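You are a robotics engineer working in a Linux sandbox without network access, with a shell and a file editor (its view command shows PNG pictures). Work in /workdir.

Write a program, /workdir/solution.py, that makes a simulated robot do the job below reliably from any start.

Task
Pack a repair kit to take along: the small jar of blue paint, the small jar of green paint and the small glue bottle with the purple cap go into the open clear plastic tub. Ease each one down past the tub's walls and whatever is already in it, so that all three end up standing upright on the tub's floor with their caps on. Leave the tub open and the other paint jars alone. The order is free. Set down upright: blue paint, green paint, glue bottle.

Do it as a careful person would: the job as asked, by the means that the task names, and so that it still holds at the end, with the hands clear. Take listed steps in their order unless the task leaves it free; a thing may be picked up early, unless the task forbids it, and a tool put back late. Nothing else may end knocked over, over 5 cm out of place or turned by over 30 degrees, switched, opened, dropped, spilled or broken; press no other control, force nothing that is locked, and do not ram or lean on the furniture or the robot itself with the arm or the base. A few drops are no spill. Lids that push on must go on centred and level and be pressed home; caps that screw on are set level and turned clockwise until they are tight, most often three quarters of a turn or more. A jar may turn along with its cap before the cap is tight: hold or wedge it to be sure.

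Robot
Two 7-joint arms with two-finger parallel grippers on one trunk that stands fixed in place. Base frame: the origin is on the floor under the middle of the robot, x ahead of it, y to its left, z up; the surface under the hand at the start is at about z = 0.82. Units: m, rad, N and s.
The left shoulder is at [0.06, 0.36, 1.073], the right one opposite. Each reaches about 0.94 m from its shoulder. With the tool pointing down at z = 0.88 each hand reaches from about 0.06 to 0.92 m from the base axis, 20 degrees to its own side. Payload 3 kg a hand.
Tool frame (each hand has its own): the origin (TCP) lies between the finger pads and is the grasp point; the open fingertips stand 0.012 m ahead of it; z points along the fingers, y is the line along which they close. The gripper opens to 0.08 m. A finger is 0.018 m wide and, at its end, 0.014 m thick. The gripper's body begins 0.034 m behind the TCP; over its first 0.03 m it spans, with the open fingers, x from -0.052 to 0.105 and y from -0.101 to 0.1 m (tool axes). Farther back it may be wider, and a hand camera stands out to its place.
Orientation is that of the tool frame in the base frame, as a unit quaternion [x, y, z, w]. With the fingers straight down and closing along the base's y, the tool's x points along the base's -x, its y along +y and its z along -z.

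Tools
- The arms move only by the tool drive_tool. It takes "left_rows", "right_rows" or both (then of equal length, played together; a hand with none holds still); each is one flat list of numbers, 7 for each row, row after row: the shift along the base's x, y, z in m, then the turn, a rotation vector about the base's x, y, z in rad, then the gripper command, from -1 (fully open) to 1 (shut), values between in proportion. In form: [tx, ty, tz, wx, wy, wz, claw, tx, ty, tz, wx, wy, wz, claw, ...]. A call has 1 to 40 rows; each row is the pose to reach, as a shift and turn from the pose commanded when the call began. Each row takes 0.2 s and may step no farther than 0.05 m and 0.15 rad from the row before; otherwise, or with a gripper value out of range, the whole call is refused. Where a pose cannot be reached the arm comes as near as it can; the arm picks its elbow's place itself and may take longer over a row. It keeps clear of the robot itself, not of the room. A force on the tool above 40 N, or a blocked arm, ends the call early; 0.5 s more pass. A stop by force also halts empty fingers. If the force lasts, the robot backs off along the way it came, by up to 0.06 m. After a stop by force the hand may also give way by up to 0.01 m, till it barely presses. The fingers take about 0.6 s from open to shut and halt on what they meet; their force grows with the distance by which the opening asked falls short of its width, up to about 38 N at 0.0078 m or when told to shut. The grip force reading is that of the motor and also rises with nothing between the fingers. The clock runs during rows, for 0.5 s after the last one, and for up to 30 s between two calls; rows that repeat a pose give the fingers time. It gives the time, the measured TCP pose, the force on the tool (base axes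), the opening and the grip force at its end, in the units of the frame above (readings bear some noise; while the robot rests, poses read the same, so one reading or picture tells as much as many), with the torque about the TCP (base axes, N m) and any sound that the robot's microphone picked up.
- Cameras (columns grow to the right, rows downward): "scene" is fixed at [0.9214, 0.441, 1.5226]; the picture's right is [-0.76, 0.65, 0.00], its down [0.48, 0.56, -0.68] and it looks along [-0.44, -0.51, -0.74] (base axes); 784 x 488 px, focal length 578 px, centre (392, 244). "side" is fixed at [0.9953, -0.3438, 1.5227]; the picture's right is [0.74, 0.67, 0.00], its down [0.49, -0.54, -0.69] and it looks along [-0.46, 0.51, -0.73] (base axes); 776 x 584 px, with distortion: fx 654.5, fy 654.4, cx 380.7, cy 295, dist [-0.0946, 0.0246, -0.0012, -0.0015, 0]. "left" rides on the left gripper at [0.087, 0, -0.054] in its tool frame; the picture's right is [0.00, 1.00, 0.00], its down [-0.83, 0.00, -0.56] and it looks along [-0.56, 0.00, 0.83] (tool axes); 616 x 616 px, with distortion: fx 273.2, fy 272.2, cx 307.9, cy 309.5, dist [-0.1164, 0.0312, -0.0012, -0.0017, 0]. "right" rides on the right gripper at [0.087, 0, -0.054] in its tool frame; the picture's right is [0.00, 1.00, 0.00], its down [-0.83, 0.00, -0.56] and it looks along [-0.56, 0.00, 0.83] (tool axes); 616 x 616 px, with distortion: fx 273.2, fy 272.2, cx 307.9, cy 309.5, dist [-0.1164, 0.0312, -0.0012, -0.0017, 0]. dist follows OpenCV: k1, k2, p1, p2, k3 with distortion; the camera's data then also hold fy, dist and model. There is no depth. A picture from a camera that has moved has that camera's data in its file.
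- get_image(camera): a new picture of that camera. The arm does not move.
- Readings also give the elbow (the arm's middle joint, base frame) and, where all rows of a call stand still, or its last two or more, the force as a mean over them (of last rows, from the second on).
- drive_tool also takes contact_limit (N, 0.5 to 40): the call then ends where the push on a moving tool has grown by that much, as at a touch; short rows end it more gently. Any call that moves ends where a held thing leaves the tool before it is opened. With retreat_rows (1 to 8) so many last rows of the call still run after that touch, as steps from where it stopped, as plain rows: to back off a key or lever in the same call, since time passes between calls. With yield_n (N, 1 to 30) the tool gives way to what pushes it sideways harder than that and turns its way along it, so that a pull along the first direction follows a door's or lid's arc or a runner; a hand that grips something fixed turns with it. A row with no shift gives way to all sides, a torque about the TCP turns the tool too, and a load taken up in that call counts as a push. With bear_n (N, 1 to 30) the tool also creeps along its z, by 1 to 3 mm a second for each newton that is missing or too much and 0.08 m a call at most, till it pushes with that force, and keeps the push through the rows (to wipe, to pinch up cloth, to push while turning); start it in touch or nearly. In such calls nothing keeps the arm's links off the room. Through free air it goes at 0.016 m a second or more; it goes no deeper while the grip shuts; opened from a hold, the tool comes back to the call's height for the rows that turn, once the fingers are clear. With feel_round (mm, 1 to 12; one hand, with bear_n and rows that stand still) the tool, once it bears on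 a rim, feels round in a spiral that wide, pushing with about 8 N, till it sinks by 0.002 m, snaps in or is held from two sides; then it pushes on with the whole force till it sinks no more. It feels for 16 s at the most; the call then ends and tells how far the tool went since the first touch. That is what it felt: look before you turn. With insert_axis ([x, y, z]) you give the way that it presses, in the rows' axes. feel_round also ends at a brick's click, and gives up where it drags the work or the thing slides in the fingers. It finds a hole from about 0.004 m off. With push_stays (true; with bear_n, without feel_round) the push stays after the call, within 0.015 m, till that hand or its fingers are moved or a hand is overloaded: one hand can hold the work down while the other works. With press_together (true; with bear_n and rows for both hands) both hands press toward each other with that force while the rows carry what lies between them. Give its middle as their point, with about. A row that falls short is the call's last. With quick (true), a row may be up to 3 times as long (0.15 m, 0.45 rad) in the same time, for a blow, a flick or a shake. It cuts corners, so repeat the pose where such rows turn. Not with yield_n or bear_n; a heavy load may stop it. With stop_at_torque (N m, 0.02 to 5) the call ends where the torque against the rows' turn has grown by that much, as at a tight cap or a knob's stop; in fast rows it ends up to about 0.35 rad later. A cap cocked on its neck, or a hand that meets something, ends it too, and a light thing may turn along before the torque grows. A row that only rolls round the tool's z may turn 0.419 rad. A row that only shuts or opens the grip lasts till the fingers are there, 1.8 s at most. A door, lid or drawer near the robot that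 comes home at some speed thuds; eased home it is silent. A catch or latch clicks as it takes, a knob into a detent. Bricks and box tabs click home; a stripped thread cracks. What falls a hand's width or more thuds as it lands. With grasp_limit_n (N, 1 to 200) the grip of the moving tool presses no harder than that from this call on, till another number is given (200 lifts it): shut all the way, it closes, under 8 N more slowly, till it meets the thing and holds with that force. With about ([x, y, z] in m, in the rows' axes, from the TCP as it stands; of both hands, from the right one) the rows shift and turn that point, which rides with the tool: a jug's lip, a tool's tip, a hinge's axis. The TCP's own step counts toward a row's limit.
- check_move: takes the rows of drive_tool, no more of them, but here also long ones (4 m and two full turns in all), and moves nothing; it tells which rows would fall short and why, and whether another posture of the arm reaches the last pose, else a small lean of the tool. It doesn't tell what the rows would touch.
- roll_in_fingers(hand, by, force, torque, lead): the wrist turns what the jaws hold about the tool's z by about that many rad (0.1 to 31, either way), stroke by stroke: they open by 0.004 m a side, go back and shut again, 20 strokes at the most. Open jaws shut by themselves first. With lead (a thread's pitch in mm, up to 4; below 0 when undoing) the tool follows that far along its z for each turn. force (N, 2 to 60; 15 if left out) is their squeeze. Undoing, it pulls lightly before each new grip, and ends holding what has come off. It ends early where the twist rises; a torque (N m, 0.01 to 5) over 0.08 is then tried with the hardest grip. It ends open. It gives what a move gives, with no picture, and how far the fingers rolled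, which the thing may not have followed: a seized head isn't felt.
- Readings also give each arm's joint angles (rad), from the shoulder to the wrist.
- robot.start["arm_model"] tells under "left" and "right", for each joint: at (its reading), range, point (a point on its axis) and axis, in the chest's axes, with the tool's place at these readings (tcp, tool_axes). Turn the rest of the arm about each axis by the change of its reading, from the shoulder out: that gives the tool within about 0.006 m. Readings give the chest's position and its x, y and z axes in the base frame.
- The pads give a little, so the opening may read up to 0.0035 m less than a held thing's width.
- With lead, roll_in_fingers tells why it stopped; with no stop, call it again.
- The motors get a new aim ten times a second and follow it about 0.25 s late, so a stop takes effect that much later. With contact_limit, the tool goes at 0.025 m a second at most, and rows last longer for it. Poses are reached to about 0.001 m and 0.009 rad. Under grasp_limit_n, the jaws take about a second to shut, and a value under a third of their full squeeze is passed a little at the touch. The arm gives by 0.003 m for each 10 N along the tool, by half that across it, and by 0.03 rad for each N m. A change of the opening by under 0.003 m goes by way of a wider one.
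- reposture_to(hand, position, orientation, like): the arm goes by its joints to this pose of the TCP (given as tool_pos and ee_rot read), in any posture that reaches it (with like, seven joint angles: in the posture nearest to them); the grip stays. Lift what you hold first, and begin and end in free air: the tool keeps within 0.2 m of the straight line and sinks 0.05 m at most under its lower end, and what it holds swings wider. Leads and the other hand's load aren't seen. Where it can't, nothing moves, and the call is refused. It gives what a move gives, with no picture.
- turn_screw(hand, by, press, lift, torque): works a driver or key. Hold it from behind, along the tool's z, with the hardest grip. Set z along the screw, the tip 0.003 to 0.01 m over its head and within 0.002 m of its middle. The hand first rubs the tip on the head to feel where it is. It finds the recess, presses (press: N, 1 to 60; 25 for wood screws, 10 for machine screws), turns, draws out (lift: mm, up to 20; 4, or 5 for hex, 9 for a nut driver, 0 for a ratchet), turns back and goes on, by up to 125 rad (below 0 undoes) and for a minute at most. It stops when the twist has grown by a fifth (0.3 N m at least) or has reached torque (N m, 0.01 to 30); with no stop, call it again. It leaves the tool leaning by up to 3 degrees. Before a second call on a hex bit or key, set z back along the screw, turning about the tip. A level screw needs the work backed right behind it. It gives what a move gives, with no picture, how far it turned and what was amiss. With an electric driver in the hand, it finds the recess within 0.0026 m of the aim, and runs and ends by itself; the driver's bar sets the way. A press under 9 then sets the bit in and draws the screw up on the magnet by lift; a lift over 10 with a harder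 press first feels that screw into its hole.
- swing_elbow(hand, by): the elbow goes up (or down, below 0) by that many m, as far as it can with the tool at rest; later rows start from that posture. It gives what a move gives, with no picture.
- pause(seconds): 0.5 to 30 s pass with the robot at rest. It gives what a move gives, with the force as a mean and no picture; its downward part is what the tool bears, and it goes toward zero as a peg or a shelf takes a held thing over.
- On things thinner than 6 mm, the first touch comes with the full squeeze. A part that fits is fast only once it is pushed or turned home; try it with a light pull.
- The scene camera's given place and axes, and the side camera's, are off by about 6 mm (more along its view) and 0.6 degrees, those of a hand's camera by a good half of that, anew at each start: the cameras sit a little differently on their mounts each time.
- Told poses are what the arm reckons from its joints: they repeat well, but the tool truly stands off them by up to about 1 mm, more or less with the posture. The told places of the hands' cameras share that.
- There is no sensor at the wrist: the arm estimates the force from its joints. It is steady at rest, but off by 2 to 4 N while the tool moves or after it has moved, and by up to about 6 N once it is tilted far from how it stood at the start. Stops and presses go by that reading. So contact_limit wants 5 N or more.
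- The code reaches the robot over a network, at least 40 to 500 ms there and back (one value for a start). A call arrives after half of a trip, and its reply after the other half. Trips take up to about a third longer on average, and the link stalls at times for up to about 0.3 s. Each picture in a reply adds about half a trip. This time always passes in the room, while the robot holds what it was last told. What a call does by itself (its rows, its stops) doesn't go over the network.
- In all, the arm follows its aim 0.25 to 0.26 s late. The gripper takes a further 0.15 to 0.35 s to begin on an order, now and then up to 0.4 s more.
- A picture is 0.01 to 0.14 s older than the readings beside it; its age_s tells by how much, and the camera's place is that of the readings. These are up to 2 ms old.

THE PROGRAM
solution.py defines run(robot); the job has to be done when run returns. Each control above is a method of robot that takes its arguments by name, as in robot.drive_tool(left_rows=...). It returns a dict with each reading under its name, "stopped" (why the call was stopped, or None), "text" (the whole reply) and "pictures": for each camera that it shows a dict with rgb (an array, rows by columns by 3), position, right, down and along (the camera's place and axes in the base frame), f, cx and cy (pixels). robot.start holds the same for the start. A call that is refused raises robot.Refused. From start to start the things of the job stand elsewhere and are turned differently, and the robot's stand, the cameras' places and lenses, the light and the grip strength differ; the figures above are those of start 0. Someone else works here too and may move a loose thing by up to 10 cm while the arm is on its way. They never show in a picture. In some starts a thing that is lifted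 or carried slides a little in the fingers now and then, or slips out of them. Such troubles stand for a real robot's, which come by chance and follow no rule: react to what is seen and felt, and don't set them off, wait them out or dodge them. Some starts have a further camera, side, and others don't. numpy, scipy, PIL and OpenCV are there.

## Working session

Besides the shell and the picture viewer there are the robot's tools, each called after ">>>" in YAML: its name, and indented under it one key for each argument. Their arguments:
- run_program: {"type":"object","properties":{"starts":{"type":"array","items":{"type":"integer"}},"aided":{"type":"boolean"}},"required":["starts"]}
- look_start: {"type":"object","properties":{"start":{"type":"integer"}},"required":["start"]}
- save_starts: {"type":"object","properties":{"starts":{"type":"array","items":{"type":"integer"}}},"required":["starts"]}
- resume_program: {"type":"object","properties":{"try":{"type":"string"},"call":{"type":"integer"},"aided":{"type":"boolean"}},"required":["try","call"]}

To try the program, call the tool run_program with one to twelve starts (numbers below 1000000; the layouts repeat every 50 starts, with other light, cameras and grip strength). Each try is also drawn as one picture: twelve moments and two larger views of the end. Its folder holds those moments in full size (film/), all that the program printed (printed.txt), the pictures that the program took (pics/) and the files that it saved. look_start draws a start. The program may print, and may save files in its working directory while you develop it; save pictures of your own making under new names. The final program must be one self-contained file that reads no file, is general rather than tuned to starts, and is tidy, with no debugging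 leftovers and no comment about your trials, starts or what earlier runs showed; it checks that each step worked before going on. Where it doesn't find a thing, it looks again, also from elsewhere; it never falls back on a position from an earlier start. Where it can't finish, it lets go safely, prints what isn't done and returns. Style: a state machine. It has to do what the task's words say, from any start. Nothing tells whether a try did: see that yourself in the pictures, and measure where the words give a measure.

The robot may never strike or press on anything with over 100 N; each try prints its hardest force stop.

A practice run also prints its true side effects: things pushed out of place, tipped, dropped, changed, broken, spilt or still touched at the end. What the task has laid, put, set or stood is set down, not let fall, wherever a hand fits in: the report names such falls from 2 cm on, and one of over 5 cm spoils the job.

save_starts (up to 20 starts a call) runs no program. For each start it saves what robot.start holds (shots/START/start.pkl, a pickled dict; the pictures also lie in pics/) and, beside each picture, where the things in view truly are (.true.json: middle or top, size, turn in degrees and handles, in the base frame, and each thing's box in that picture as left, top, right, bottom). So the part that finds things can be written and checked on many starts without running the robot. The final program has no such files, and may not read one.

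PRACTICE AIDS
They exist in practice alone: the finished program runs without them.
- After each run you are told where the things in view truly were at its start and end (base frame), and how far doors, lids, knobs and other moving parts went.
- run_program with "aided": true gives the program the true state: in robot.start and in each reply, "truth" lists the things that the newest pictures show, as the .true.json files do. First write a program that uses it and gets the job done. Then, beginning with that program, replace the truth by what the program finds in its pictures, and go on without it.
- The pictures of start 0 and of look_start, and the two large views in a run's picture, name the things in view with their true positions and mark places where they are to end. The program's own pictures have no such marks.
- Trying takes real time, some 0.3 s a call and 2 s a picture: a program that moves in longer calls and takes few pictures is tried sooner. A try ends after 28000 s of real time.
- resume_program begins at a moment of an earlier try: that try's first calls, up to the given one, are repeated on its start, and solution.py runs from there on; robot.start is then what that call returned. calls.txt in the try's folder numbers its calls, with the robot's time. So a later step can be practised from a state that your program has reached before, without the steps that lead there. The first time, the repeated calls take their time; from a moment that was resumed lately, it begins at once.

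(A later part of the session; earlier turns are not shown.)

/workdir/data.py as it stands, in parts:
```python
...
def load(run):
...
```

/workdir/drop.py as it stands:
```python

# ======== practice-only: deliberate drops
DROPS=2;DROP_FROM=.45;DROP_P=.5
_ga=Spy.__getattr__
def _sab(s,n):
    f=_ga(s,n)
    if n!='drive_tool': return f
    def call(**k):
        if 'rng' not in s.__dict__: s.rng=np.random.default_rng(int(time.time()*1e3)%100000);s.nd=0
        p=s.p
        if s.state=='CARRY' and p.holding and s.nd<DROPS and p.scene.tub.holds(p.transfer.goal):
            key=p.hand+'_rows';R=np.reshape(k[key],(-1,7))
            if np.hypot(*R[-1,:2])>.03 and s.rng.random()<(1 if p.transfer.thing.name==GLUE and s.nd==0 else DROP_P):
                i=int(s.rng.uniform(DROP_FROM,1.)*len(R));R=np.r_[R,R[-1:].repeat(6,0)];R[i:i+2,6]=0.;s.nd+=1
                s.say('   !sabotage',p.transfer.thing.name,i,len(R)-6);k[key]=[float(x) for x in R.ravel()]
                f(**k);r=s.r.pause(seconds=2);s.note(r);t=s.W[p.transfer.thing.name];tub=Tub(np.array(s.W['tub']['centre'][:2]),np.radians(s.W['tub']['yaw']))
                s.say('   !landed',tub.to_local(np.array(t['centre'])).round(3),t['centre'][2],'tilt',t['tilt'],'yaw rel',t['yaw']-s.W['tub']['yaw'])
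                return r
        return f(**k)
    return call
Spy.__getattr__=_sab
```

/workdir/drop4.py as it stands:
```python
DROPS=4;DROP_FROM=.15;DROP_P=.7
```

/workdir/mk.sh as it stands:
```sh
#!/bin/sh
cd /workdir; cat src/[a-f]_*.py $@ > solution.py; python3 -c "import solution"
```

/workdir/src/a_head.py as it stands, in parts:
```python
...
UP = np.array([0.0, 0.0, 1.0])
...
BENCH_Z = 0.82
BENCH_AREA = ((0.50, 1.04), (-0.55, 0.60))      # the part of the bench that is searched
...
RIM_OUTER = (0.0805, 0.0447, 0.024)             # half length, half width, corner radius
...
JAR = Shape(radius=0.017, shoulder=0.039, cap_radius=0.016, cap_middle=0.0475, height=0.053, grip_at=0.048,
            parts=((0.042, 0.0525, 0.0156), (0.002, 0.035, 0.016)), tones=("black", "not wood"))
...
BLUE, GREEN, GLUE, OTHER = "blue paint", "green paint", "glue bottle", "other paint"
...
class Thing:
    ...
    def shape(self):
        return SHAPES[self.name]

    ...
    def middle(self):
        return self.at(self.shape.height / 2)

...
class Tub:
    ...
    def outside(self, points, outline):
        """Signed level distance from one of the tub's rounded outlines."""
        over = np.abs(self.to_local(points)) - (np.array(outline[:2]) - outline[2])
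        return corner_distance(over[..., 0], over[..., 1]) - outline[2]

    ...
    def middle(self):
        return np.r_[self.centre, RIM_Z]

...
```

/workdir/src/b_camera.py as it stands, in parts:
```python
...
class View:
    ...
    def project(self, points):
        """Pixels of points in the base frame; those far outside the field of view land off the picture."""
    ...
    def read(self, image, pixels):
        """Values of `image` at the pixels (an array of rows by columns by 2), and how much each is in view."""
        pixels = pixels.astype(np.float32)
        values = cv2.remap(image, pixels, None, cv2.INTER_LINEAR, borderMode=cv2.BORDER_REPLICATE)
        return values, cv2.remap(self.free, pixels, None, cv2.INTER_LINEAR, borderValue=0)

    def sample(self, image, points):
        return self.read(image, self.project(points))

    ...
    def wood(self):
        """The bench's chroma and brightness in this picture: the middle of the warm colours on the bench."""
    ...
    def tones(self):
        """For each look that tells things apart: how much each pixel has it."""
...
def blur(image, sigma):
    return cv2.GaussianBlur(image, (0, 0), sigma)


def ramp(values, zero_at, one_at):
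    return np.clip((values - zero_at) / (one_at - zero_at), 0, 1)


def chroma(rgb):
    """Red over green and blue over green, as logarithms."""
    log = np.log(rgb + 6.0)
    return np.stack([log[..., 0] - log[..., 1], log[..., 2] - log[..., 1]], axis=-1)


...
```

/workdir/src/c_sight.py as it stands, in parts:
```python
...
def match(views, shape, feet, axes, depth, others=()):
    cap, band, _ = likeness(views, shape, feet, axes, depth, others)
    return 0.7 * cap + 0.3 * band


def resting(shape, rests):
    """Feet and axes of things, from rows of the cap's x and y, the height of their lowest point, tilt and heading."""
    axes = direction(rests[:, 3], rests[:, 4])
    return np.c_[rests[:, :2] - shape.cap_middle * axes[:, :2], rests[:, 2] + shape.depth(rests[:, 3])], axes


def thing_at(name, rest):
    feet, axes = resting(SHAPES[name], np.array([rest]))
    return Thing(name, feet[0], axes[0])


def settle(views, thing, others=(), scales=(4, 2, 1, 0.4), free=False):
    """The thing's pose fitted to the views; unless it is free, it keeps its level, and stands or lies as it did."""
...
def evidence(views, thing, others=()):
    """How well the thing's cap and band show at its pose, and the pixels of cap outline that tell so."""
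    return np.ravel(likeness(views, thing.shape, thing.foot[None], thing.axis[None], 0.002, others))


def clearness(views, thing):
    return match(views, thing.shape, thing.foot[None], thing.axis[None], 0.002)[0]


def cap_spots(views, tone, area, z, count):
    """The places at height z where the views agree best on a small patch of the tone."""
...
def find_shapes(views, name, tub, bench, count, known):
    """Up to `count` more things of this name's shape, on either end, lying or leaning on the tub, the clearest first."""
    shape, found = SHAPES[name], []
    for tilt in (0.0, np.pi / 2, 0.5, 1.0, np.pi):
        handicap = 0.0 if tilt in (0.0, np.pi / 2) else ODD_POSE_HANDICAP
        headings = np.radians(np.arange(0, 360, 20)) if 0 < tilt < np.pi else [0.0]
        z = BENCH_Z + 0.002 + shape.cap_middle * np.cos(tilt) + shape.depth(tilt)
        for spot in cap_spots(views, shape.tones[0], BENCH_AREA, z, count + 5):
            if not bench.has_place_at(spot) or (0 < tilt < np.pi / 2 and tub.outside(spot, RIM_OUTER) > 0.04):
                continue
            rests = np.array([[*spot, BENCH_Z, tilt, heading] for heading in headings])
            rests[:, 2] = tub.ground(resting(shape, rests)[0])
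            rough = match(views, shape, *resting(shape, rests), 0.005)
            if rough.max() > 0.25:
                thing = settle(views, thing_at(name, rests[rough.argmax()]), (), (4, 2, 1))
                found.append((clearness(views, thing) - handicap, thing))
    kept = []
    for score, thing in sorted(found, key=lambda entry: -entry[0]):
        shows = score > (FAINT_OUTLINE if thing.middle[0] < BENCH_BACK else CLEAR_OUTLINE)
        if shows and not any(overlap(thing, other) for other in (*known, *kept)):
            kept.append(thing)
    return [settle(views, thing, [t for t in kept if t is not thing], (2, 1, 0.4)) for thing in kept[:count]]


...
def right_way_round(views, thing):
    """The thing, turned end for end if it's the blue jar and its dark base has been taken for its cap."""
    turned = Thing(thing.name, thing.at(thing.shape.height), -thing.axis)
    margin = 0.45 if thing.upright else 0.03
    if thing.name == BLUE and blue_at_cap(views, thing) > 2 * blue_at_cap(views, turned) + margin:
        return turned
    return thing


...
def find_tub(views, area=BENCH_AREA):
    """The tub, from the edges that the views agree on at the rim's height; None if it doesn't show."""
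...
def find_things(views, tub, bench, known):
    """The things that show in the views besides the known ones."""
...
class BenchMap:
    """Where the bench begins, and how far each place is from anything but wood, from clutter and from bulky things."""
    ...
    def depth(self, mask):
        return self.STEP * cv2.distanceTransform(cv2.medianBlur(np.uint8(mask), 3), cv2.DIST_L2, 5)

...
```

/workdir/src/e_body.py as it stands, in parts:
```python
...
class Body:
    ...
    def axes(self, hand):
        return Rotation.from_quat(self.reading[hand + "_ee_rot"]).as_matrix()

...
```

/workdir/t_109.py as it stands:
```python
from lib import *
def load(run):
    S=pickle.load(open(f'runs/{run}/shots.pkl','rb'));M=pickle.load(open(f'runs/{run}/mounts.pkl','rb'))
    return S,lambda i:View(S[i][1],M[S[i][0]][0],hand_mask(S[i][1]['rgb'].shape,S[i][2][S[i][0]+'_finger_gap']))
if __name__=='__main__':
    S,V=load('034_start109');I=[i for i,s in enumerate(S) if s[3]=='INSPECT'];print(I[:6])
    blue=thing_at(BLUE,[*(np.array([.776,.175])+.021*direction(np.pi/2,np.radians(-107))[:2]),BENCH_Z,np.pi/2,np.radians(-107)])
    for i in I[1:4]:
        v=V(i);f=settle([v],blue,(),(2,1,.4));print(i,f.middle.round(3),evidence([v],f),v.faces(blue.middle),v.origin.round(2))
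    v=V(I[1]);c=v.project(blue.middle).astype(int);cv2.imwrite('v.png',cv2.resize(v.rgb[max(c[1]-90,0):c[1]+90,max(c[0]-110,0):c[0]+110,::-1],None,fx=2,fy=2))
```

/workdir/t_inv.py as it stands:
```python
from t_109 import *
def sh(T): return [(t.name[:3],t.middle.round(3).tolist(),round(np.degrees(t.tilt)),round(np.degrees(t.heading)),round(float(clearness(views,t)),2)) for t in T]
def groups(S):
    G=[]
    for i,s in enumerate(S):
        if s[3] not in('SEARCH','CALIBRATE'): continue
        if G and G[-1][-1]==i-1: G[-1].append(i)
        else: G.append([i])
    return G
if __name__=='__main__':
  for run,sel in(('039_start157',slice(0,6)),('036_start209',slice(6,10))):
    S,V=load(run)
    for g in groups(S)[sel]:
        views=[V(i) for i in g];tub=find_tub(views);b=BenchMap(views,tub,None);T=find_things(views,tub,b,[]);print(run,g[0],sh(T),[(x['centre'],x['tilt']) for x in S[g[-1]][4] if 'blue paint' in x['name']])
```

View /workdir/v.png

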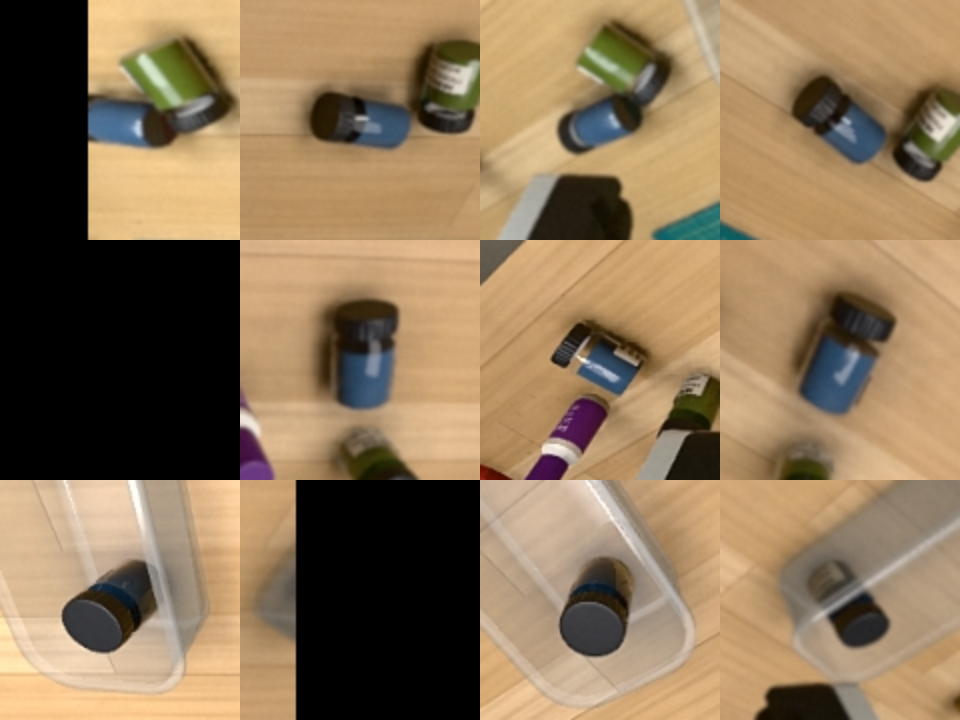

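```bash
cd /workdir && cat > t_reg.py <<'E'
# regression of find_things on saved surveys: t_reg.py out
from t_inv import *
import sys,time,collections
from multiprocessing import Pool
N={'slate blue':BLUE,'moss green':GREEN,'super glue':GLUE,'yellow och':OTHER}
def one(f):
    run=f.split('/')[1];S,V=load(run);out=[];seen=set()
    for g in groups(S):
        if len(g)>10: g=g[:10]
        T={t['name']:t for i in g for t in S[i][4] if t['name'][:10] in N};truth={}
        for n,t in T.items():
            if n.endswith(('paint pot','bottle')) and t['centre'][2]>.8:
                c=[x for m,x in T.items() if m[:10]==n[:10] and m!=n];p=np.array(t['centre'])
                a=UP if t['tilt']<5 else np.array(c[0]['centre'])-p if c else None
                truth[N[n[:10]]]=(p,None if a is None else a/np.linalg.norm(a))
        key=tuple(np.round(np.concatenate([v[0] for v in truth.values()]),2))+(len(g),)
        if key in seen: continue
        seen.add(key);views=[V(i) for i in g];tub=find_tub(views)
        if tub is None: continue
        t0=time.process_time();F=find_things(views,tub,BenchMap(views,tub,None),[]);dt=time.process_time()-t0
        for k,(p,a) in truth.items():
            f=[t for t in F if t.name==k and (k!=OTHER or np.linalg.norm(t.middle-p)<.03)]
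            r='miss' if not f else 'ok' if np.linalg.norm(f[0].middle-p)<.009 and (a is None or a@f[0].axis>.95) else 'bad'
            out.append((run,g[0],k,r,'in' if tub.outside(p,RIM_OUTER)<0 else 'out','up' if a is UP else 'odd',dt,f and (f[0].middle.round(3),round(np.degrees(f[0].tilt)),round(float(clearness(views,f[0])),2)),p))
        for t in F:
            if all(np.linalg.norm(t.middle-p)>.03 for p,a in truth.values()): out.append((run,g[0],t.name,'ghost','','',dt,(t.middle.round(3),round(np.degrees(t.tilt))),None))
    return out
if __name__=='__main__':
    with Pool(2) as p: O=sum(p.map(one,sorted(glob.glob('runs/03[4-9]_start*/shots.pkl')),1),[])
    pickle.dump(O,open(sys.argv[1],'wb'));print(np.mean([o[6] for o in O]).round(2),sorted(collections.Counter((o[4],o[5],o[3]) for o in O).items()))
E
time python3 t_reg.py reg_a.pkl
python3 - <<'E'
p='/workdir/src/c_sight.py';s=open(p).read()
s=s.replace('''            if rough.max() > 0.25:
                thing = settle(views, thing_at(name, rests[rough.argmax()]), (), (4, 2, 1))
''','''            for rest in rests[rough >= np.max([np.roll(rough, 1), np.roll(rough, -1)], axis=0, initial=max(0.25, rough.max() - 0.08))]:
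                thing = settle(views, thing_at(name, rest), (), (4, 2, 1))
''')
open(p,'w').write(s)
E
time python3 t_reg.py reg_b.pkl
```

```text
1.08 [(('in', 'odd', 'bad'), 6), (('in', 'odd', 'miss'), 40), (('in', 'odd', 'ok'), 133), (('out', 'odd', 'bad'), 3), (('out', 'odd', 'miss'), 9), (('out', 'odd', 'ok'), 564)]
1.37 [(('in', 'odd', 'bad'), 5), (('in', 'odd', 'miss'), 42), (('in', 'odd', 'ok'), 132), (('out', 'odd', 'bad'), 3), (('out', 'odd', 'miss'), 9), (('out', 'odd', 'ok'), 564)]
real	3m0.858s
user	5m44.474s
sys	0m3.813s

real	3m28.713s
user	6m37.921s
sys	0m3.035s
```

```bash
cd /workdir && python3 - <<'E'
import pickle
for f in('reg_a','reg_b'):
    O=pickle.load(open(f+'.pkl','rb'));print(f)
    for o in O:
        if o[3]=='bad' or (o[3]=='miss' and o[4]=='out'): print('  ',o[0],o[1],o[2][:5],o[3],o[4],o[7],o[8])
E
```

```text
reg_a
   035_start151 72 green miss out [] [0.91  0.147 0.847]
   035_start151 164 green miss out [] [0.91  0.145 0.847]
   035_start151 203 green miss out [] [0.91  0.145 0.847]
   035_start152 34 blue  bad out (array([ 0.61 , -0.06 ,  0.837]), 90, 0.05) [ 0.629 -0.055  0.837]
   035_start152 92 blue  bad out (array([ 0.61 , -0.061,  0.837]), 90, 0.05) [ 0.629 -0.055  0.837]
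   035_start154 12 blue  bad in (array([ 0.626, -0.017,  0.855]), 32, 0.55) [ 0.628 -0.011  0.849]
   035_start155 23 green bad in (array([ 0.676, -0.005,  0.855]), 30, 0.42) [ 0.673 -0.013  0.849]
   035_start157 60 blue  miss out [] [0.743 0.263 0.837]
   035_start157 80 blue  miss out [] [0.745 0.194 0.837]
   035_start157 101 blue  miss out [] [0.745 0.194 0.837]
   035_start157 107 blue  miss out [] [0.745 0.194 0.837]
   035_start157 113 blue  miss out [] [0.745 0.194 0.837]
   035_start157 128 blue  miss out [] [0.745 0.194 0.837]
   035_start161 23 blue  bad in (array([0.803, 0.143, 0.854]), 15, 0.61) [0.807 0.136 0.849]
   035_start161 23 green bad in (array([0.759, 0.14 , 0.855]), 20, 0.59) [0.762 0.132 0.849]
   036_start201 66 blue  bad in (array([0.741, 0.107, 0.855]), 19, 0.62) [0.742 0.1   0.849]
   036_start209 80 blue  bad out (array([ 0.802, -0.095,  0.837]), 90, 0.04) [ 0.788 -0.078  0.837]
   036_start212 12 blue  bad in (array([0.732, 0.122, 0.855]), 20, 0.6) [0.736 0.115 0.849]
reg_b
   034_start126 23 blue  bad in (array([0.826, 0.119, 0.851]), 157, 0.11) [0.82  0.122 0.849]
   035_start151 72 green miss out [] [0.91  0.147 0.847]
   035_start151 164 green miss out [] [0.91  0.145 0.847]
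   035_start151 203 green miss out [] [0.91  0.145 0.847]
   035_start152 34 blue  bad out (array([ 0.61 , -0.06 ,  0.837]), 90, 0.05) [ 0.629 -0.055  0.837]
   035_start152 92 blue  bad out (array([ 0.61 , -0.061,  0.837]), 90, 0.05) [ 0.629 -0.055  0.837]
   035_start155 23 green bad in (array([ 0.676, -0.005,  0.855]), 30, 0.42) [ 0.673 -0.013  0.849]
   035_start157 60 blue  miss out [] [0.743 0.263 0.837]
   035_start157 80 blue  miss out [] [0.745 0.194 0.837]
   035_start157 101 blue  miss out [] [0.745 0.194 0.837]
   035_start157 107 blue  miss out [] [0.745 0.194 0.837]
   035_start157 113 blue  miss out [] [0.745 0.194 0.837]
   035_start157 128 blue  miss out [] [0.745 0.194 0.837]
   035_start161 23 blue  bad in (array([0.803, 0.143, 0.854]), 13, 0.61) [0.807 0.136 0.849]
   036_start201 66 blue  bad in (array([0.741, 0.107, 0.855]), 19, 0.62) [0.742 0.1   0.849]
   036_start209 80 blue  bad out (array([ 0.802, -0.095,  0.837]), 90, 0.04) [ 0.788 -0.078  0.837]
   036_start212 12 blue  bad in (array([0.737, 0.118, 0.849]), 168, 0.23) [0.736 0.115 0.849]
```

```bash
cd /workdir && python3 - <<'E'
p='/workdir/src/c_sight.py';s=open(p).read()
s=s.replace('''            for rest in rests[rough >= np.max([np.roll(rough, 1), np.roll(rough, -1)], axis=0, initial=max(0.25, rough.max() - 0.08))]:
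                thing = settle(views, thing_at(name, rest), (), (4, 2, 1))
''','''            if rough.max() > 0.25:
                thing = settle(views, thing_at(name, rests[rough.argmax()]), (), (4, 2, 1))
''')
open(p,'w').write(s)
E
cat > t_tone2.py <<'E'
from t_inv import *
rows=[]
for run,I,p in(('036_start209',(81,82),(.788,-.078,.837)),('035_start152',(36,37),(.629,-.055,.837)),('035_start157',(82,80),(.745,.194,.837))):
    S,V=load(run);row=[]
    for i in I:
        v=V(i);c=v.project(np.array(p)).astype(int);hue=chroma(blur(v.rgb,.7))-np.float32(v.wood[0]);d=np.float32([.25,-.97])
        new=ramp(np.linalg.norm(hue-np.clip(hue@d,0,.5)[...,None]*d,axis=-1),.12,.35)
        for im in(v.rgb[...,::-1],np.dstack([v.tones['not wood']*255]*3),np.dstack([new*255]*3),np.dstack([v.tones['black']*115]*3)):
            big=np.pad(im,((100,100),(100,100),(0,0)));x=big[c[1]+50:c[1]+150,c[0]+50:c[0]+150];row.append(cv2.resize(x,(170,170)) if x.size else np.zeros((170,170,3)))
    rows.append(np.hstack(row))
cv2.imwrite('v.png',np.uint8(np.vstack(rows).clip(0,255)))
E
python3 t_tone2.py
```

```text
(no output)
```

View /workdir/v.png

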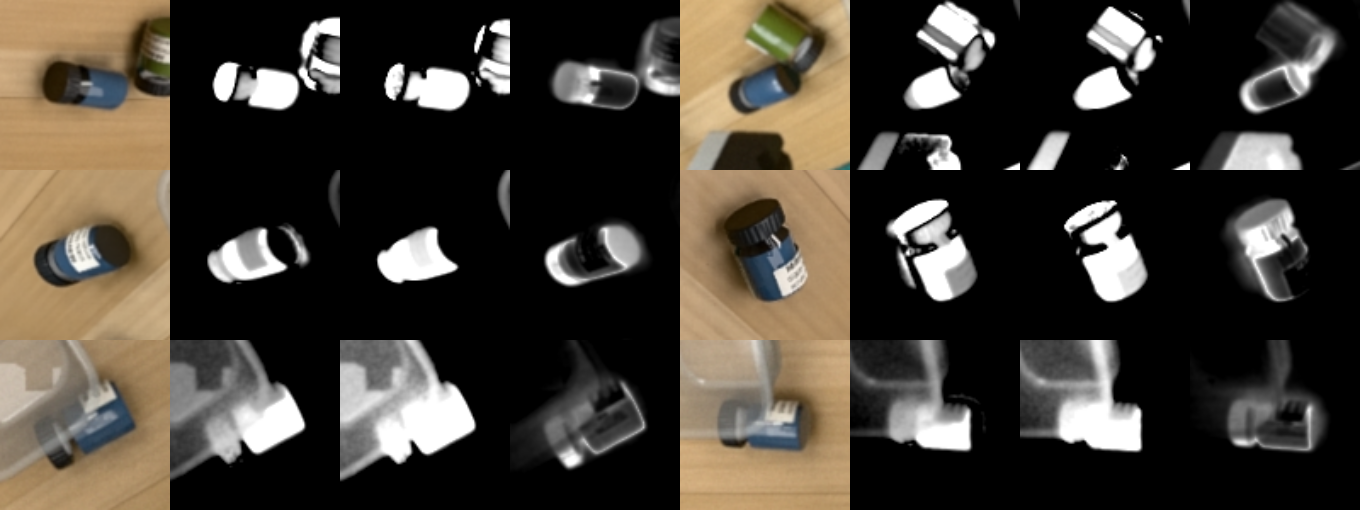

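```bash
cd /workdir && python3 - <<'E'
p='/workdir/src/c_sight.py';s=open(p).read()
s=s.replace('''            rough = match(views, shape, *resting(shape, rests), 0.005)
            if rough.max() > 0.25:
                thing = settle(views, thing_at(name, rests[rough.argmax()]), (), (4, 2, 1))
''','''            rough = match(views, shape, *resting(shape, rests), 0.005)
            if rough.max() > 0.25:
                best = np.argmax(rough + 0.3 * filling(views, shape, *resting(shape, rests)))
                thing = settle(views, thing_at(name, rests[best]), (), (4, 2, 1))
''')
s=s.replace('''def resting(shape, rests):''','''def filling(views, shape, feet, axes):
    """How much the views have the band's tone along the middle of the band (0 to 1)."""
    points = feet[:, None] + np.linspace(*shape.parts[1][:2], 6)[1:-1, None] * axes[:, None]
    values, seen = np.stack([view.sample(view.tones[shape.tones[1]], points) for view in views], axis=1)
    return (values * seen).sum(axis=(0, 2)) / (seen.sum(axis=(0, 2)) + 1)


def resting(shape, rests):''')
open(p,'w').write(s)
E
cat > t_reg2.py <<'E'
import pickle,sys
for o in pickle.load(open(sys.argv[1],'rb')):
    if o[3] in('bad','ghost') or (o[3]=='miss' and o[4]=='out'): print('  ',o[0],o[1],o[2][:5],o[3],o[4],o[7],o[8])
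E
python3 t_reg.py reg_b.pkl; python3 t_reg2.py reg_b.pkl
```

```text
1.14 [(('', '', 'ghost'), 1), (('in', 'odd', 'bad'), 11), (('in', 'odd', 'miss'), 35), (('in', 'odd', 'ok'), 133), (('out', 'odd', 'bad'), 2), (('out', 'odd', 'miss'), 14), (('out', 'odd', 'ok'), 560)]
   034_start126 34 blue  bad in (array([0.815, 0.128, 0.855]), 19, 0.6) [0.82  0.122 0.849]
   034_start129 62 blue  bad in (array([ 0.789, -0.002,  0.854]), 163, 0.11) [ 0.796 -0.003  0.849]
   035_start151 72 green miss out [] [0.91  0.147 0.847]
   035_start151 164 green miss out [] [0.91  0.145 0.847]
   035_start151 203 green miss out [] [0.91  0.145 0.847]
   035_start152 34 blue  bad out (array([ 0.61 , -0.06 ,  0.837]), 90, 0.05) [ 0.629 -0.055  0.837]
   035_start152 92 blue  bad out (array([ 0.61 , -0.061,  0.837]), 90, 0.05) [ 0.629 -0.055  0.837]
   035_start154 12 blue  bad in (array([ 0.626, -0.017,  0.855]), 32, 0.54) [ 0.628 -0.011  0.849]
   035_start154 23 blue  bad in (array([ 0.628, -0.031,  0.852]), 59, 0.49) [ 0.63  -0.049  0.849]
   035_start154 43 blue  bad in (array([ 0.628, -0.03 ,  0.852]), 119, 0.16) [ 0.63  -0.049  0.849]
   035_start155 23 green bad in (array([ 0.676, -0.006,  0.855]), 30, 0.42) [ 0.673 -0.013  0.849]
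   035_start155 34 green bad in (array([ 0.675, -0.004,  0.855]), 32, 0.49) [ 0.67  -0.011  0.849]
   035_start157 60 blue  miss out [] [0.743 0.263 0.837]
   035_start157 80 blue  miss out [] [0.745 0.194 0.837]
   035_start157 101 blue  miss out [] [0.745 0.194 0.837]
   035_start157 107 blue  miss out [] [0.745 0.194 0.837]
   035_start157 113 blue  miss out [] [0.745 0.194 0.837]
   035_start157 128 blue  miss out [] [0.745 0.194 0.837]
   035_start161 23 blue  bad in (array([0.803, 0.143, 0.854]), 15, 0.61) [0.807 0.136 0.849]
   035_start161 23 green bad in (array([0.759, 0.14 , 0.855]), 20, 0.59) [0.762 0.132 0.849]
   035_start179 23 green miss out [] [ 0.871 -0.102  0.837]
   035_start179 41 green miss out [] [ 0.871 -0.102  0.837]
   035_start179 122 green miss out [] [ 0.871 -0.102  0.837]
   036_start201 66 blue  bad in (array([0.741, 0.107, 0.855]), 19, 0.62) [0.742 0.1   0.849]
   036_start212 12 blue  bad in (array([0.732, 0.122, 0.855]), 20, 0.6) [0.736 0.115 0.849]
   036_start216 53 other ghost  (array([0.946, 0.445, 0.837]), 90) None
   038_start179 0 green miss out [] [ 0.871 -0.102  0.837]
   038_start179 67 green miss out [] [ 0.871 -0.102  0.837]
```

```bash
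cd /workdir && cat > t_152.py <<'E'
from t_inv import *
import t_inv
for run,g0 in(('035_start152',34),('036_start209',80),('035_start157',80)):
    S,V=load(run);g=[g for g in groups(S) if g[0]==g0][0];views=t_inv.views=[V(i) for i in g];tub=find_tub(views);b=BenchMap(views,tub,None)
    T={t['name']:t for i in g for t in S[i][4]};p,l=np.array(T['slate blue paint pot']['centre']),np.array(T['slate blue pot lid']['centre']);a=(l-p)/np.linalg.norm(l-p);a[2]=0
    true=settle(views,Thing(BLUE,p-.025*a,a),(),(2,1,.4));print(run,'lid',l,sh([true]),evidence(views,true).round(2))
    for spot in cap_spots(views,'black',BENCH_AREA,BENCH_Z+.019,9):
        if np.linalg.norm(spot-p[:2])<.05:
            H=np.radians(np.arange(0,360,20));rests=np.array([[*spot,BENCH_Z,np.pi/2,h] for h in H]);r=match(views,JAR,*resting(JAR,rests),.005);f=filling(views,JAR,*resting(JAR,rests))
            print(' spot',spot.round(3),'\n   rough',(r*100).astype(int),'\n   fill ',(f*100).astype(int))
            for k in {r.argmax(),(r+.3*f).argmax()}: print('   ',k*20,sh([settle(views,thing_at(BLUE,rests[k]),(),(4,2,1))]))
E
python3 t_152.py
```

```text
035_start152 lid [ 0.622 -0.076  0.837] [('blu', [0.628, -0.056, 0.837], 90, -108, 0.65)] [  0.79   0.32 193.45]
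 spot [ 0.629 -0.073] 
   rough [28 32 29 23 18 15 13 26 32 28 25 13 12 17 27 32 46 35] 
   fill  [12 21 22 18 14 10  0  0  0  0  3  7 63 72 80 36 14 18]
    320 [('blu', [0.61, -0.06, 0.837], 90, -45, 0.44)]
    280 [('blu', [0.61, -0.06, 0.837], 90, -46, 0.44)]
036_start209 lid [ 0.785 -0.1    0.837] [('blu', [0.789, -0.079, 0.837], 90, -100, 0.61)] [  0.71   0.37 124.55]
 spot [ 0.779 -0.094] 
   rough [22 30 29 27 24 25 27 27 39 53 49 41 44 27 16 18 17 25] 
   fill  [ 0  0  0  5 10 11 16 23 22 14 21 66 78 88 50  0  0  0]
    180 [('blu', [0.802, -0.095, 0.837], 90, -178, 0.42)]
    240 [('blu', [0.788, -0.078, 0.837], 90, -99, 0.61)]
035_start157 lid [0.743 0.172 0.837] [('blu', [0.743, 0.194, 0.837], 90, -94, 0.45)] [  0.47   0.41 167.73]
```

```bash
cd /workdir && python3 - <<'E'
p='/workdir/src/c_sight.py';s=open(p).read()
s=s.replace('''                best = np.argmax(rough + 0.3 * filling(views, shape, *resting(shape, rests)))
                thing = settle(views, thing_at(name, rests[best]), (), (4, 2, 1))
''','''                thing = settle(views, thing_at(name, rests[rough.argmax()]), (), (4, 2, 1))
''')
s=s.replace(s[s.index('def filling'):s.index('def resting')],'')
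s=s.replace('''            rests = np.array([[*spot, BENCH_Z, tilt, heading] for heading in headings])
''','''            rests = np.array([[*(spot + shift), BENCH_Z, tilt, heading] for heading in headings for shift in shifts])
''')
s=s.replace('''        z = BENCH_Z + 0.002 + shape.cap_middle * np.cos(tilt) + shape.depth(tilt)
''','''        shifts = list(itertools.product((-0.006, 0.0, 0.006) if tilt == np.pi / 2 else (0.0,), repeat=2))
        z = BENCH_Z + 0.002 + shape.cap_middle * np.cos(tilt) + shape.depth(tilt)
''')
open(p,'w').write(s)
E
python3 t_reg.py reg_b.pkl; python3 t_reg2.py reg_b.pkl
```

```text
1.37 [(('', '', 'ghost'), 3), (('in', 'odd', 'bad'), 4), (('in', 'odd', 'miss'), 36), (('in', 'odd', 'ok'), 139), (('out', 'odd', 'miss'), 9), (('out', 'odd', 'ok'), 567)]
   035_start151 72 green miss out [] [0.91  0.147 0.847]
   035_start151 164 green miss out [] [0.91  0.145 0.847]
   035_start151 203 green miss out [] [0.91  0.145 0.847]
   035_start154 12 blue  bad in (array([ 0.626, -0.017,  0.855]), 32, 0.55) [ 0.628 -0.011  0.849]
   035_start155 23 green bad in (array([ 0.676, -0.005,  0.855]), 30, 0.42) [ 0.673 -0.013  0.849]
   035_start157 60 blue  miss out [] [0.743 0.263 0.837]
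   035_start157 80 blue  miss out [] [0.745 0.194 0.837]
   035_start157 101 blue  miss out [] [0.745 0.194 0.837]
   035_start157 107 blue  miss out [] [0.745 0.194 0.837]
   035_start157 113 blue  miss out [] [0.745 0.194 0.837]
   035_start157 128 blue  miss out [] [0.745 0.194 0.837]
   036_start201 66 blue  bad in (array([0.741, 0.107, 0.855]), 19, 0.62) [0.742 0.1   0.849]
   036_start212 12 blue  bad in (array([0.732, 0.122, 0.855]), 20, 0.6) [0.736 0.115 0.849]
   036_start216 47 other ghost  (array([0.946, 0.444, 0.837]), 90) None
   036_start216 53 other ghost  (array([0.946, 0.445, 0.837]), 90) None
   036_start216 95 other ghost  (array([0.946, 0.445, 0.837]), 90) None
```

```bash
cd /workdir && python3 - <<'E'
p='/workdir/src/c_sight.py';s=open(p).read()
s=s.replace("margin = 0.45 if thing.upright else 0.03","margin = 0.03 if abs(thing.axis[2]) < 0.3 else 0.45");open(p,'w').write(s)
E
cp -r src old/src_v8; ./mk.sh harness.py drop.py drop4.py
```

```text
(no output)
```

>>> run_program:
  starts: [250,252,255,257,261,264,270,279]
  aided: true

```text
start 250: the program ran to its end; ended at 698 s after 319 calls; force stops 0; side effects: none; picture: runs/040_start250/film.png
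truly, at the start (base frame, m): slate blue paint pot middle [0.7, 0.25, 0.845], turned -90.0 degrees; carry box top [0.668, 0.1, 0.824], turned -78.0 degrees; moss green paint pot middle [0.7, -0.13, 0.845], turned -90.0 degrees; super glue bottle middle [0.66, -0.23, 0.862], turned -90.0 degrees; super glue cap middle [0.66, -0.23, 0.892], turned -90.0 degrees; moss green pot lid middle [0.7, -0.13, 0.868], turned -90.0 degrees; yellow ochre pot lid middle [0.66, 0.35, 0.868], turned -90.0 degrees; slate blue pot lid middle [0.7, 0.25, 0.868], turned -90.0 degrees; yellow ochre paint pot middle [0.66, 0.35, 0.845], turned -90.0 degrees; storage tub middle [0.668, 0.1, 0.85], turned -78.0 degrees; lid middle [0.68, -0.5, 0.833], turned -90.0 degrees; pigment dish middle [0.85, -0.24, 0.826], turned -90.0 degrees
truly, at the end (base frame, m): slate blue paint pot middle [0.669, 0.101, 0.849], turned -81.0 degrees; carry box top [0.668, 0.101, 0.824], turned -79.0 degrees; moss green paint pot middle [0.658, 0.143, 0.849], turned -60.0 degrees; super glue bottle middle [0.677, 0.059, 0.866], turned -41.0 degrees; yellow ochre pot lid middle [0.66, 0.35, 0.868], turned -90.0 degrees; lid middle [0.68, -0.5, 0.833], turned -90.0 degrees; yellow ochre paint pot middle [0.66, 0.35, 0.845], turned -90.0 degrees; moss green pot lid middle [0.658, 0.143, 0.872], turned -60.0 degrees; primer spray button middle [0.88, -0.535, 0.972], slid to -0.0 (shut 0.0, open 0.003)
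truly, parts that move: primer spray button slides from 0 (shut) to 3 (open) mm: -0 at the start, -0 to -0 on the way, -0 at the end; height gauge head slides from 0 (shut) to 95 (open) mm: 60 at the start, 60 to 60 on the way, 60 at the end
All three stand in the tub.

start 252: the program ran to its end; ended at 195 s after 108 calls; force stops 0; side effects: none; picture: runs/040_start252/film.png
truly, at the start (base frame, m): slate blue paint pot middle [0.7, 0.25, 0.845], turned -90.0 degrees; carry box top [0.7, 0.11, 0.824], turned 63.0 degrees; moss green paint pot middle [0.7, -0.13, 0.845], turned -90.0 degrees; super glue bottle middle [0.66, -0.23, 0.862], turned -90.0 degrees; super glue cap middle [0.66, -0.23, 0.892], turned -90.0 degrees; yellow ochre pot lid middle [0.66, 0.35, 0.868], turned -90.0 degrees; slate blue pot lid middle [0.7, 0.25, 0.868], turned -90.0 degrees; moss green pot lid middle [0.7, -0.13, 0.868], turned -90.0 degrees; yellow ochre paint pot middle [0.66, 0.35, 0.845], turned -90.0 degrees; storage tub middle [0.7, 0.11, 0.85], turned 63.0 degrees; lid middle [0.68, -0.5, 0.833], turned -90.0 degrees; pigment dish middle [0.85, -0.24, 0.826], turned -90.0 degrees; rusty model barrier middle [0.85, 0.51, 0.829], turned -90.0 degrees; pencil middle [0.94, 0.315, 0.824], turned 2.0 degrees
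truly, at the end (base frame, m): slate blue paint pot middle [0.699, 0.113, 0.849], turned -79.0 degrees; carry box top [0.7, 0.112, 0.824], turned 64.0 degrees; moss green paint pot middle [0.718, 0.149, 0.849], turned 8.0 degrees; super glue bottle middle [0.68, 0.074, 0.866], turned -70.0 degrees; yellow ochre pot lid middle [0.66, 0.35, 0.868], turned -90.0 degrees; lid middle [0.68, -0.5, 0.833], turned -90.0 degrees; yellow ochre paint pot middle [0.66, 0.35, 0.845], turned -90.0 degrees; primer spray button middle [0.88, -0.535, 0.972], slid to -0.0 (shut 0.0, open 0.003)
truly, parts that move: primer spray button slides from 0 (shut) to 3 (open) mm: -0 at the start, -0 to -0 on the way, -0 at the end
All three stand in the tub.

start 255: the program ran to its end; ended at 666 s after 290 calls; force stops 0; side effects: none; picture: runs/040_start255/film.png
truly, at the start (base frame, m): slate blue paint pot middle [0.75, 0.25, 0.845], turned -90.0 degrees; carry box top [0.702, 0.018, 0.824], turned 49.0 degrees; moss green paint pot middle [0.75, -0.13, 0.845], turned -90.0 degrees; super glue bottle middle [0.71, -0.23, 0.862], turned -90.0 degrees; slate blue pot lid middle [0.75, 0.25, 0.868], turned -90.0 degrees; yellow ochre pot lid middle [0.71, 0.35, 0.868], turned -90.0 degrees; super glue cap middle [0.71, -0.23, 0.892], turned -90.0 degrees; yellow ochre paint pot middle [0.71, 0.35, 0.845], turned -90.0 degrees; storage tub middle [0.702, 0.018, 0.85], turned 49.0 degrees; moss green pot lid middle [0.75, -0.13, 0.868], turned -90.0 degrees
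truly, at the end (base frame, m): slate blue paint pot middle [0.698, 0.023, 0.849], turned 97.0 degrees; carry box top [0.7, 0.022, 0.824], turned 50.0 degrees; moss green paint pot middle [0.727, 0.053, 0.849], turned 170.0 degrees; super glue bottle middle [0.672, -0.011, 0.866], turned -72.0 degrees; yellow ochre pot lid middle [0.71, 0.35, 0.868], turned -90.0 degrees; lid middle [0.73, -0.5, 0.833], turned -90.0 degrees; yellow ochre paint pot middle [0.71, 0.35, 0.845], turned -90.0 degrees
truly, parts that move: primer spray button slides from 0 (shut) to 3 (open) mm: -0 at the start, -0 to -0 on the way, -0 at the end
All three stand in the tub.

start 257: the program ran to its end; ended at 441 s after 222 calls; force stops 0; side effects: none; picture: runs/040_start257/film.png
truly, at the start (base frame, m): slate blue paint pot middle [0.8, 0.25, 0.845], turned -90.0 degrees; carry box top [0.714, 0.028, 0.824], turned 25.0 degrees; moss green paint pot middle [0.8, -0.13, 0.845], turned -90.0 degrees; super glue bottle middle [0.76, -0.23, 0.862], turned -90.0 degrees; super glue cap middle [0.76, -0.23, 0.892], turned -90.0 degrees; storage tub middle [0.714, 0.028, 0.85], turned 25.0 degrees; slate blue pot lid middle [0.8, 0.25, 0.868], turned -90.0 degrees; yellow ochre pot lid middle [0.76, 0.35, 0.868], turned -90.0 degrees; moss green pot lid middle [0.8, -0.13, 0.868], turned -90.0 degrees; yellow ochre paint pot middle [0.76, 0.35, 0.845], turned -90.0 degrees
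truly, at the end (base frame, m): slate blue paint pot middle [0.753, 0.048, 0.849], turned -175.0 degrees; carry box top [0.714, 0.029, 0.824], turned 25.0 degrees; moss green paint pot middle [0.714, 0.028, 0.849], turned -39.0 degrees; super glue bottle middle [0.676, 0.01, 0.866], turned -70.0 degrees; yellow ochre pot lid middle [0.76, 0.35, 0.868], turned -90.0 degrees; lid middle [0.78, -0.5, 0.833], turned -90.0 degrees; yellow ochre paint pot middle [0.76, 0.35, 0.845], turned -90.0 degrees
All three stand in the tub.

start 261: the program ran to its end; ended at 525 s after 238 calls; force stops 0; side effects: none; picture: runs/040_start261/film.png
truly, at the start (base frame, m): slate blue paint pot middle [0.8, 0.25, 0.845], turned -90.0 degrees; carry box top [0.766, 0.127, 0.824], turned -168.0 degrees; moss green paint pot middle [0.8, -0.13, 0.845], turned -90.0 degrees; super glue bottle middle [0.76, -0.23, 0.862], turned -90.0 degrees; super glue cap middle [0.76, -0.23, 0.892], turned -90.0 degrees; moss green pot lid middle [0.8, -0.13, 0.868], turned -90.0 degrees; yellow ochre pot lid middle [0.76, 0.35, 0.868], turned -90.0 degrees; slate blue pot lid middle [0.8, 0.25, 0.868], turned -90.0 degrees; yellow ochre paint pot middle [0.76, 0.35, 0.845], turned -90.0 degrees; storage tub middle [0.766, 0.127, 0.85], turned -168.0 degrees
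truly, at the end (base frame, m): slate blue paint pot middle [0.764, 0.128, 0.849], turned -63.0 degrees; carry box top [0.766, 0.128, 0.824], turned -168.0 degrees; moss green paint pot middle [0.807, 0.138, 0.849], turned 53.0 degrees; super glue bottle middle [0.724, 0.119, 0.866], turned -70.0 degrees; yellow ochre pot lid middle [0.76, 0.35, 0.868], turned -90.0 degrees; lid middle [0.78, -0.5, 0.833], turned -90.0 degrees; yellow ochre paint pot middle [0.76, 0.35, 0.845], turned -90.0 degrees
truly, parts that move: primer spray button slides from 0 (shut) to 3 (open) mm: -0 at the start, -0 to -0 on the way, -0 at the end; height gauge head slides from 0 (shut) to 95 (open) mm: 60 at the start, 60 to 60 on the way, 60 at the end
All three stand in the tub.

start 264: the program ran to its end; ended at 233 s after 108 calls; force stops 0; side effects: none; picture: runs/040_start264/film.png
truly, at the start (base frame, m): slate blue paint pot middle [0.8, 0.25, 0.845], turned -90.0 degrees; carry box top [0.706, 0.0, 0.824], turned 129.0 degrees; moss green paint pot middle [0.8, -0.13, 0.845], turned -90.0 degrees; super glue bottle middle [0.76, -0.23, 0.862], turned -90.0 degrees; super glue cap middle [0.76, -0.23, 0.892], turned -90.0 degrees; storage tub middle [0.706, 0.0, 0.85], turned 129.0 degrees; slate blue pot lid middle [0.8, 0.25, 0.868], turned -90.0 degrees; yellow ochre pot lid middle [0.76, 0.35, 0.868], turned -90.0 degrees; yellow ochre paint pot middle [0.76, 0.35, 0.845], turned -90.0 degrees; moss green pot lid middle [0.8, -0.13, 0.868], turned -90.0 degrees; lid middle [0.78, -0.5, 0.833], turned -90.0 degrees
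truly, at the end (base frame, m): slate blue paint pot middle [0.681, 0.034, 0.849], turned -130.0 degrees; carry box top [0.706, 0.001, 0.824], turned 129.0 degrees; moss green paint pot middle [0.709, 0.0, 0.849], turned -37.0 degrees; super glue bottle middle [0.732, -0.032, 0.866], turned -99.0 degrees; yellow ochre pot lid middle [0.76, 0.35, 0.868], turned -90.0 degrees; lid middle [0.78, -0.5, 0.833], turned -90.0 degrees; yellow ochre paint pot middle [0.76, 0.35, 0.845], turned -90.0 degrees
All three stand in the tub.

start 270: the program ran to its end; ended at 453 s after 222 calls; force stops 0; side effects: none; picture: runs/040_start270/film.png
truly, at the start (base frame, m): slate blue paint pot middle [0.8, 0.2, 0.845], turned -90.0 degrees; carry box top [0.7, 0.01, 0.824], turned -96.0 degrees; moss green paint pot middle [0.8, -0.18, 0.845], turned -90.0 degrees; super glue bottle middle [0.76, -0.28, 0.862], turned -90.0 degrees; super glue cap middle [0.76, -0.28, 0.892], turned -90.0 degrees; moss green pot lid middle [0.8, -0.18, 0.868], turned -90.0 degrees; storage tub middle [0.7, 0.01, 0.85], turned -96.0 degrees
truly, at the end (base frame, m): slate blue paint pot middle [0.702, 0.014, 0.849], turned -29.0 degrees; carry box top [0.702, 0.011, 0.824], turned -96.0 degrees; moss green paint pot middle [0.705, 0.053, 0.849], turned -19.0 degrees; super glue bottle middle [0.696, -0.032, 0.866], turned -112.0 degrees; yellow ochre pot lid middle [0.76, 0.3, 0.868], turned -90.0 degrees; lid middle [0.78, -0.55, 0.833], turned -90.0 degrees; yellow ochre paint pot middle [0.76, 0.3, 0.845], turned -90.0 degrees
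truly, parts that move: primer spray button slides from 0 (shut) to 3 (open) mm: -0 at the start, -0 to -0 on the way, -0 at the end
All three stand in the tub.

start 279: the program ran to its end; ended at 253 s after 127 calls; force stops 0; side effects: none; picture: runs/040_start279/film.png
truly, at the start (base frame, m): slate blue paint pot middle [0.8, 0.25, 0.845], turned -90.0 degrees; carry box top [0.798, -0.006, 0.824], turned 46.0 degrees; moss green paint pot middle [0.8, -0.13, 0.845], turned -90.0 degrees; super glue bottle middle [0.76, -0.23, 0.862], turned -90.0 degrees; super glue cap middle [0.76, -0.23, 0.892], turned -90.0 degrees; moss green pot lid middle [0.8, -0.13, 0.868], turned -90.0 degrees; lid middle [0.78, -0.5, 0.833], turned -90.0 degrees; storage tub middle [0.798, -0.006, 0.85], turned 46.0 degrees
truly, at the end (base frame, m): slate blue paint pot middle [0.798, -0.006, 0.849], turned -107.0 degrees; carry box top [0.798, -0.006, 0.824], turned 45.0 degrees; moss green paint pot middle [0.767, -0.036, 0.849], turned 0.0 degrees; super glue bottle middle [0.826, 0.024, 0.866], turned 9.0 degrees; yellow ochre pot lid middle [0.76, 0.35, 0.868], turned -90.0 degrees; lid middle [0.78, -0.5, 0.833], turned -90.0 degrees; yellow ochre paint pot middle [0.76, 0.35, 0.845], turned -90.0 degrees
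truly, parts that move: primer spray button slides from 0 (shut) to 3 (open) mm: -0 at the start, -0 to -0 on the way, -0 at the end
All three stand in the tub.
```

```bash
cd /workdir && for d in runs/040_start*; do echo "== $d $(tail -1 $d/log.txt | cut -d' ' -f1) $(cat $d/printed.txt) tub:$(grep -c '> TAKE_TUB' $d/log.txt) shake:$(grep -c '> SHAKE' $d/log.txt) aside:$(grep -c '> PUT_AS' $d/log.txt) back:$(grep -cE '(GRASP|APPROACH) > BACK' $d/log.txt) flip:$(grep -c 'APPROACH > PLAN' $d/log.txt) chk:$(grep -c check: $d/log.txt)"; done
```

```text
== runs/040_start250 698.1 All three stand in the tub. tub:2 shake:0 aside:0 back:0 flip:0 chk:2
== runs/040_start252 195.3 All three stand in the tub. tub:0 shake:0 aside:0 back:0 flip:0 chk:0
== runs/040_start255 665.5 All three stand in the tub. tub:1 shake:0 aside:0 back:0 flip:0 chk:0
== runs/040_start257 440.4 All three stand in the tub. tub:0 shake:0 aside:0 back:0 flip:0 chk:6
== runs/040_start261 524.7 All three stand in the tub. tub:0 shake:0 aside:0 back:0 flip:0 chk:0
== runs/040_start264 233.0 All three stand in the tub. tub:0 shake:0 aside:0 back:0 flip:0 chk:0
== runs/040_start270 452.8 All three stand in the tub. tub:1 shake:0 aside:0 back:0 flip:0 chk:12
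== runs/040_start279 252.8 All three stand in the tub. tub:0 shake:0 aside:0 back:0 flip:0 chk:0
```

```bash
cd /workdir && ./mk.sh && wc -l solution.py && (python3 -m pyflakes solution.py 2>&1 | head -5); for f in src/*.py; do awk -v f=$f 'length>120{print f":"NR":"length}' $f; done | wc -l; python3 - <<'E'
import ast,re,collections
s=open('/workdir/solution.py').read();t=ast.parse(s);words=collections.Counter(re.findall(r'\w+',s))
names=[n.name for n in ast.walk(t) if isinstance(n,(ast.FunctionDef,ast.ClassDef))]+[x.id for n in t.body if isinstance(n,ast.Assign) for tg in n.targets for x in ast.walk(tg) if isinstance(x,ast.Name)]
print('unused',[n for n in names if words[n]==1 and words[n.upper()]==0])
print('nodoc',[n.name for n in ast.walk(t) if isinstance(n,(ast.FunctionDef,ast.ClassDef)) and not ast.get_docstring(n) and n.end_lineno-n.lineno>4])
E
awk 'length>120{print FILENAME":"FNR": "$0}' src/*.py | cut -c5-
```

```text
1834 solution.py
python3.13: No module named pyflakes
21
unused []
nodoc ['Thing', 'Tub', 'State', '__init__', '__init__', 'ways', '__init__', 'can_follow', '__init__', 'step', 'survey', 'search', 'grasp', 'carry', 'misfit']
c_sight.py:25:     """For each closed outline: how far the tone inside exceeds that outside, summed along it, and its length in view."""
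c_sight.py:31:     offset = normal * np.maximum(depth * view.focal[0] / np.linalg.norm(outlines - view.origin, axis=-1, keepdims=True), 1.0)
c_sight.py:65:     """How well the outlines of the cap and of the band show in the views (0 to 1 each), and the cap outline's pixels."""
c_sight.py:125:     """Up to `count` more things of this name's shape, on either end, lying or leaning on the tub, the clearest first."""
c_sight.py:163:         if all(np.linalg.norm(guess.middle - other.middle) > 0.012 or guess.axis @ other.axis < 0.8 for other in guesses):
c_sight.py:234:     quarter = np.r_[[[length, (width - radius) / 2.5]], corner, [[x * (length - radius), width] for x in np.arange(0.86, 0, -0.16)]]
c_sight.py:352:         return cv2.morphologyEx(np.uint8(mask), cv2.MORPH_OPEN, cv2.getStructuringElement(cv2.MORPH_ELLIPSE, (9, 9))) > 0
d_plan.py:47:     points = [(x, side * (gap / 2 + thick), 0.012) for x in (-0.009, 0, 0.009) for thick in (0, 0.007) for side in (-1, 1)]
d_plan.py:83:     return np.min([np.linalg.norm(np.maximum(offset, [-1, -1, 0]), axis=-1) for offset in offsets], axis=0) - shape.radius
d_plan.py:108:         return Scene(Tub(np.zeros(2), 0.0), tuple(thing for thing in self.things if not self.tub.holds(thing)), self.bench)
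d_plan.py:142:         tops = [thing.top for thing in self.things if np.linalg.norm((line - thing.middle)[:, :2], axis=-1).min() < radius]
d_plan.py:199:     room = np.minimum(scene.room_at(fingers, inside, not inside).min(axis=-1), scene.room_at(palm, inside=False).min(axis=-1))
d_plan.py:403:             yield from ranked(standing_transfers(reaches, rest, thing, grasp_options(reaches, rest, thing), ELBOW_ROOM + 0.01))
d_plan.py:460:     if room.min() < min(room[0], 0.005) - 0.002 or goal.centre[0] < min(scene.bench.front + 0.05, scene.tub.centre[0]) - 0.03:
d_plan.py:486:                        lane[..., 0] - scene.bench.front - 0.02, 0.84 - lane[..., 0], 0.5 - np.abs(lane[..., 1])], axis=(0, 2))
e_body.py:58:         turns = Rotation.from_rotvec(states[:, 5:]) * Rotation.from_matrix(tool_axes(*states.T[3:5]) @ self.axes(hand).T)
f_job.py:149:         costs = {hand: viewpoint(self.body.reach[hand], target, 0.19, self.body.pose(hand).yaw, 0.0)[0] for hand in HANDS}
f_job.py:255:                 self.scene = self.scene.plus(thing if name == GLUE else name_jars(views, [thing], self.scene.missing)[0])
f_job.py:297:         if self.take_on(next_transfers(reaches, scene, fallen, todo)) or self.take_on(room_making_transfers(reaches, scene, packed)):
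f_job.py:312:         if not self.body.move(self.hand, *self.body.way_to(self.hand, self.hover(transfer)), gap=transfer.grasp.opening):
f_job.py:429:         """Free a thing that clings to a pad: press it on its support, harder each time; rock and twist the open hand."""
```

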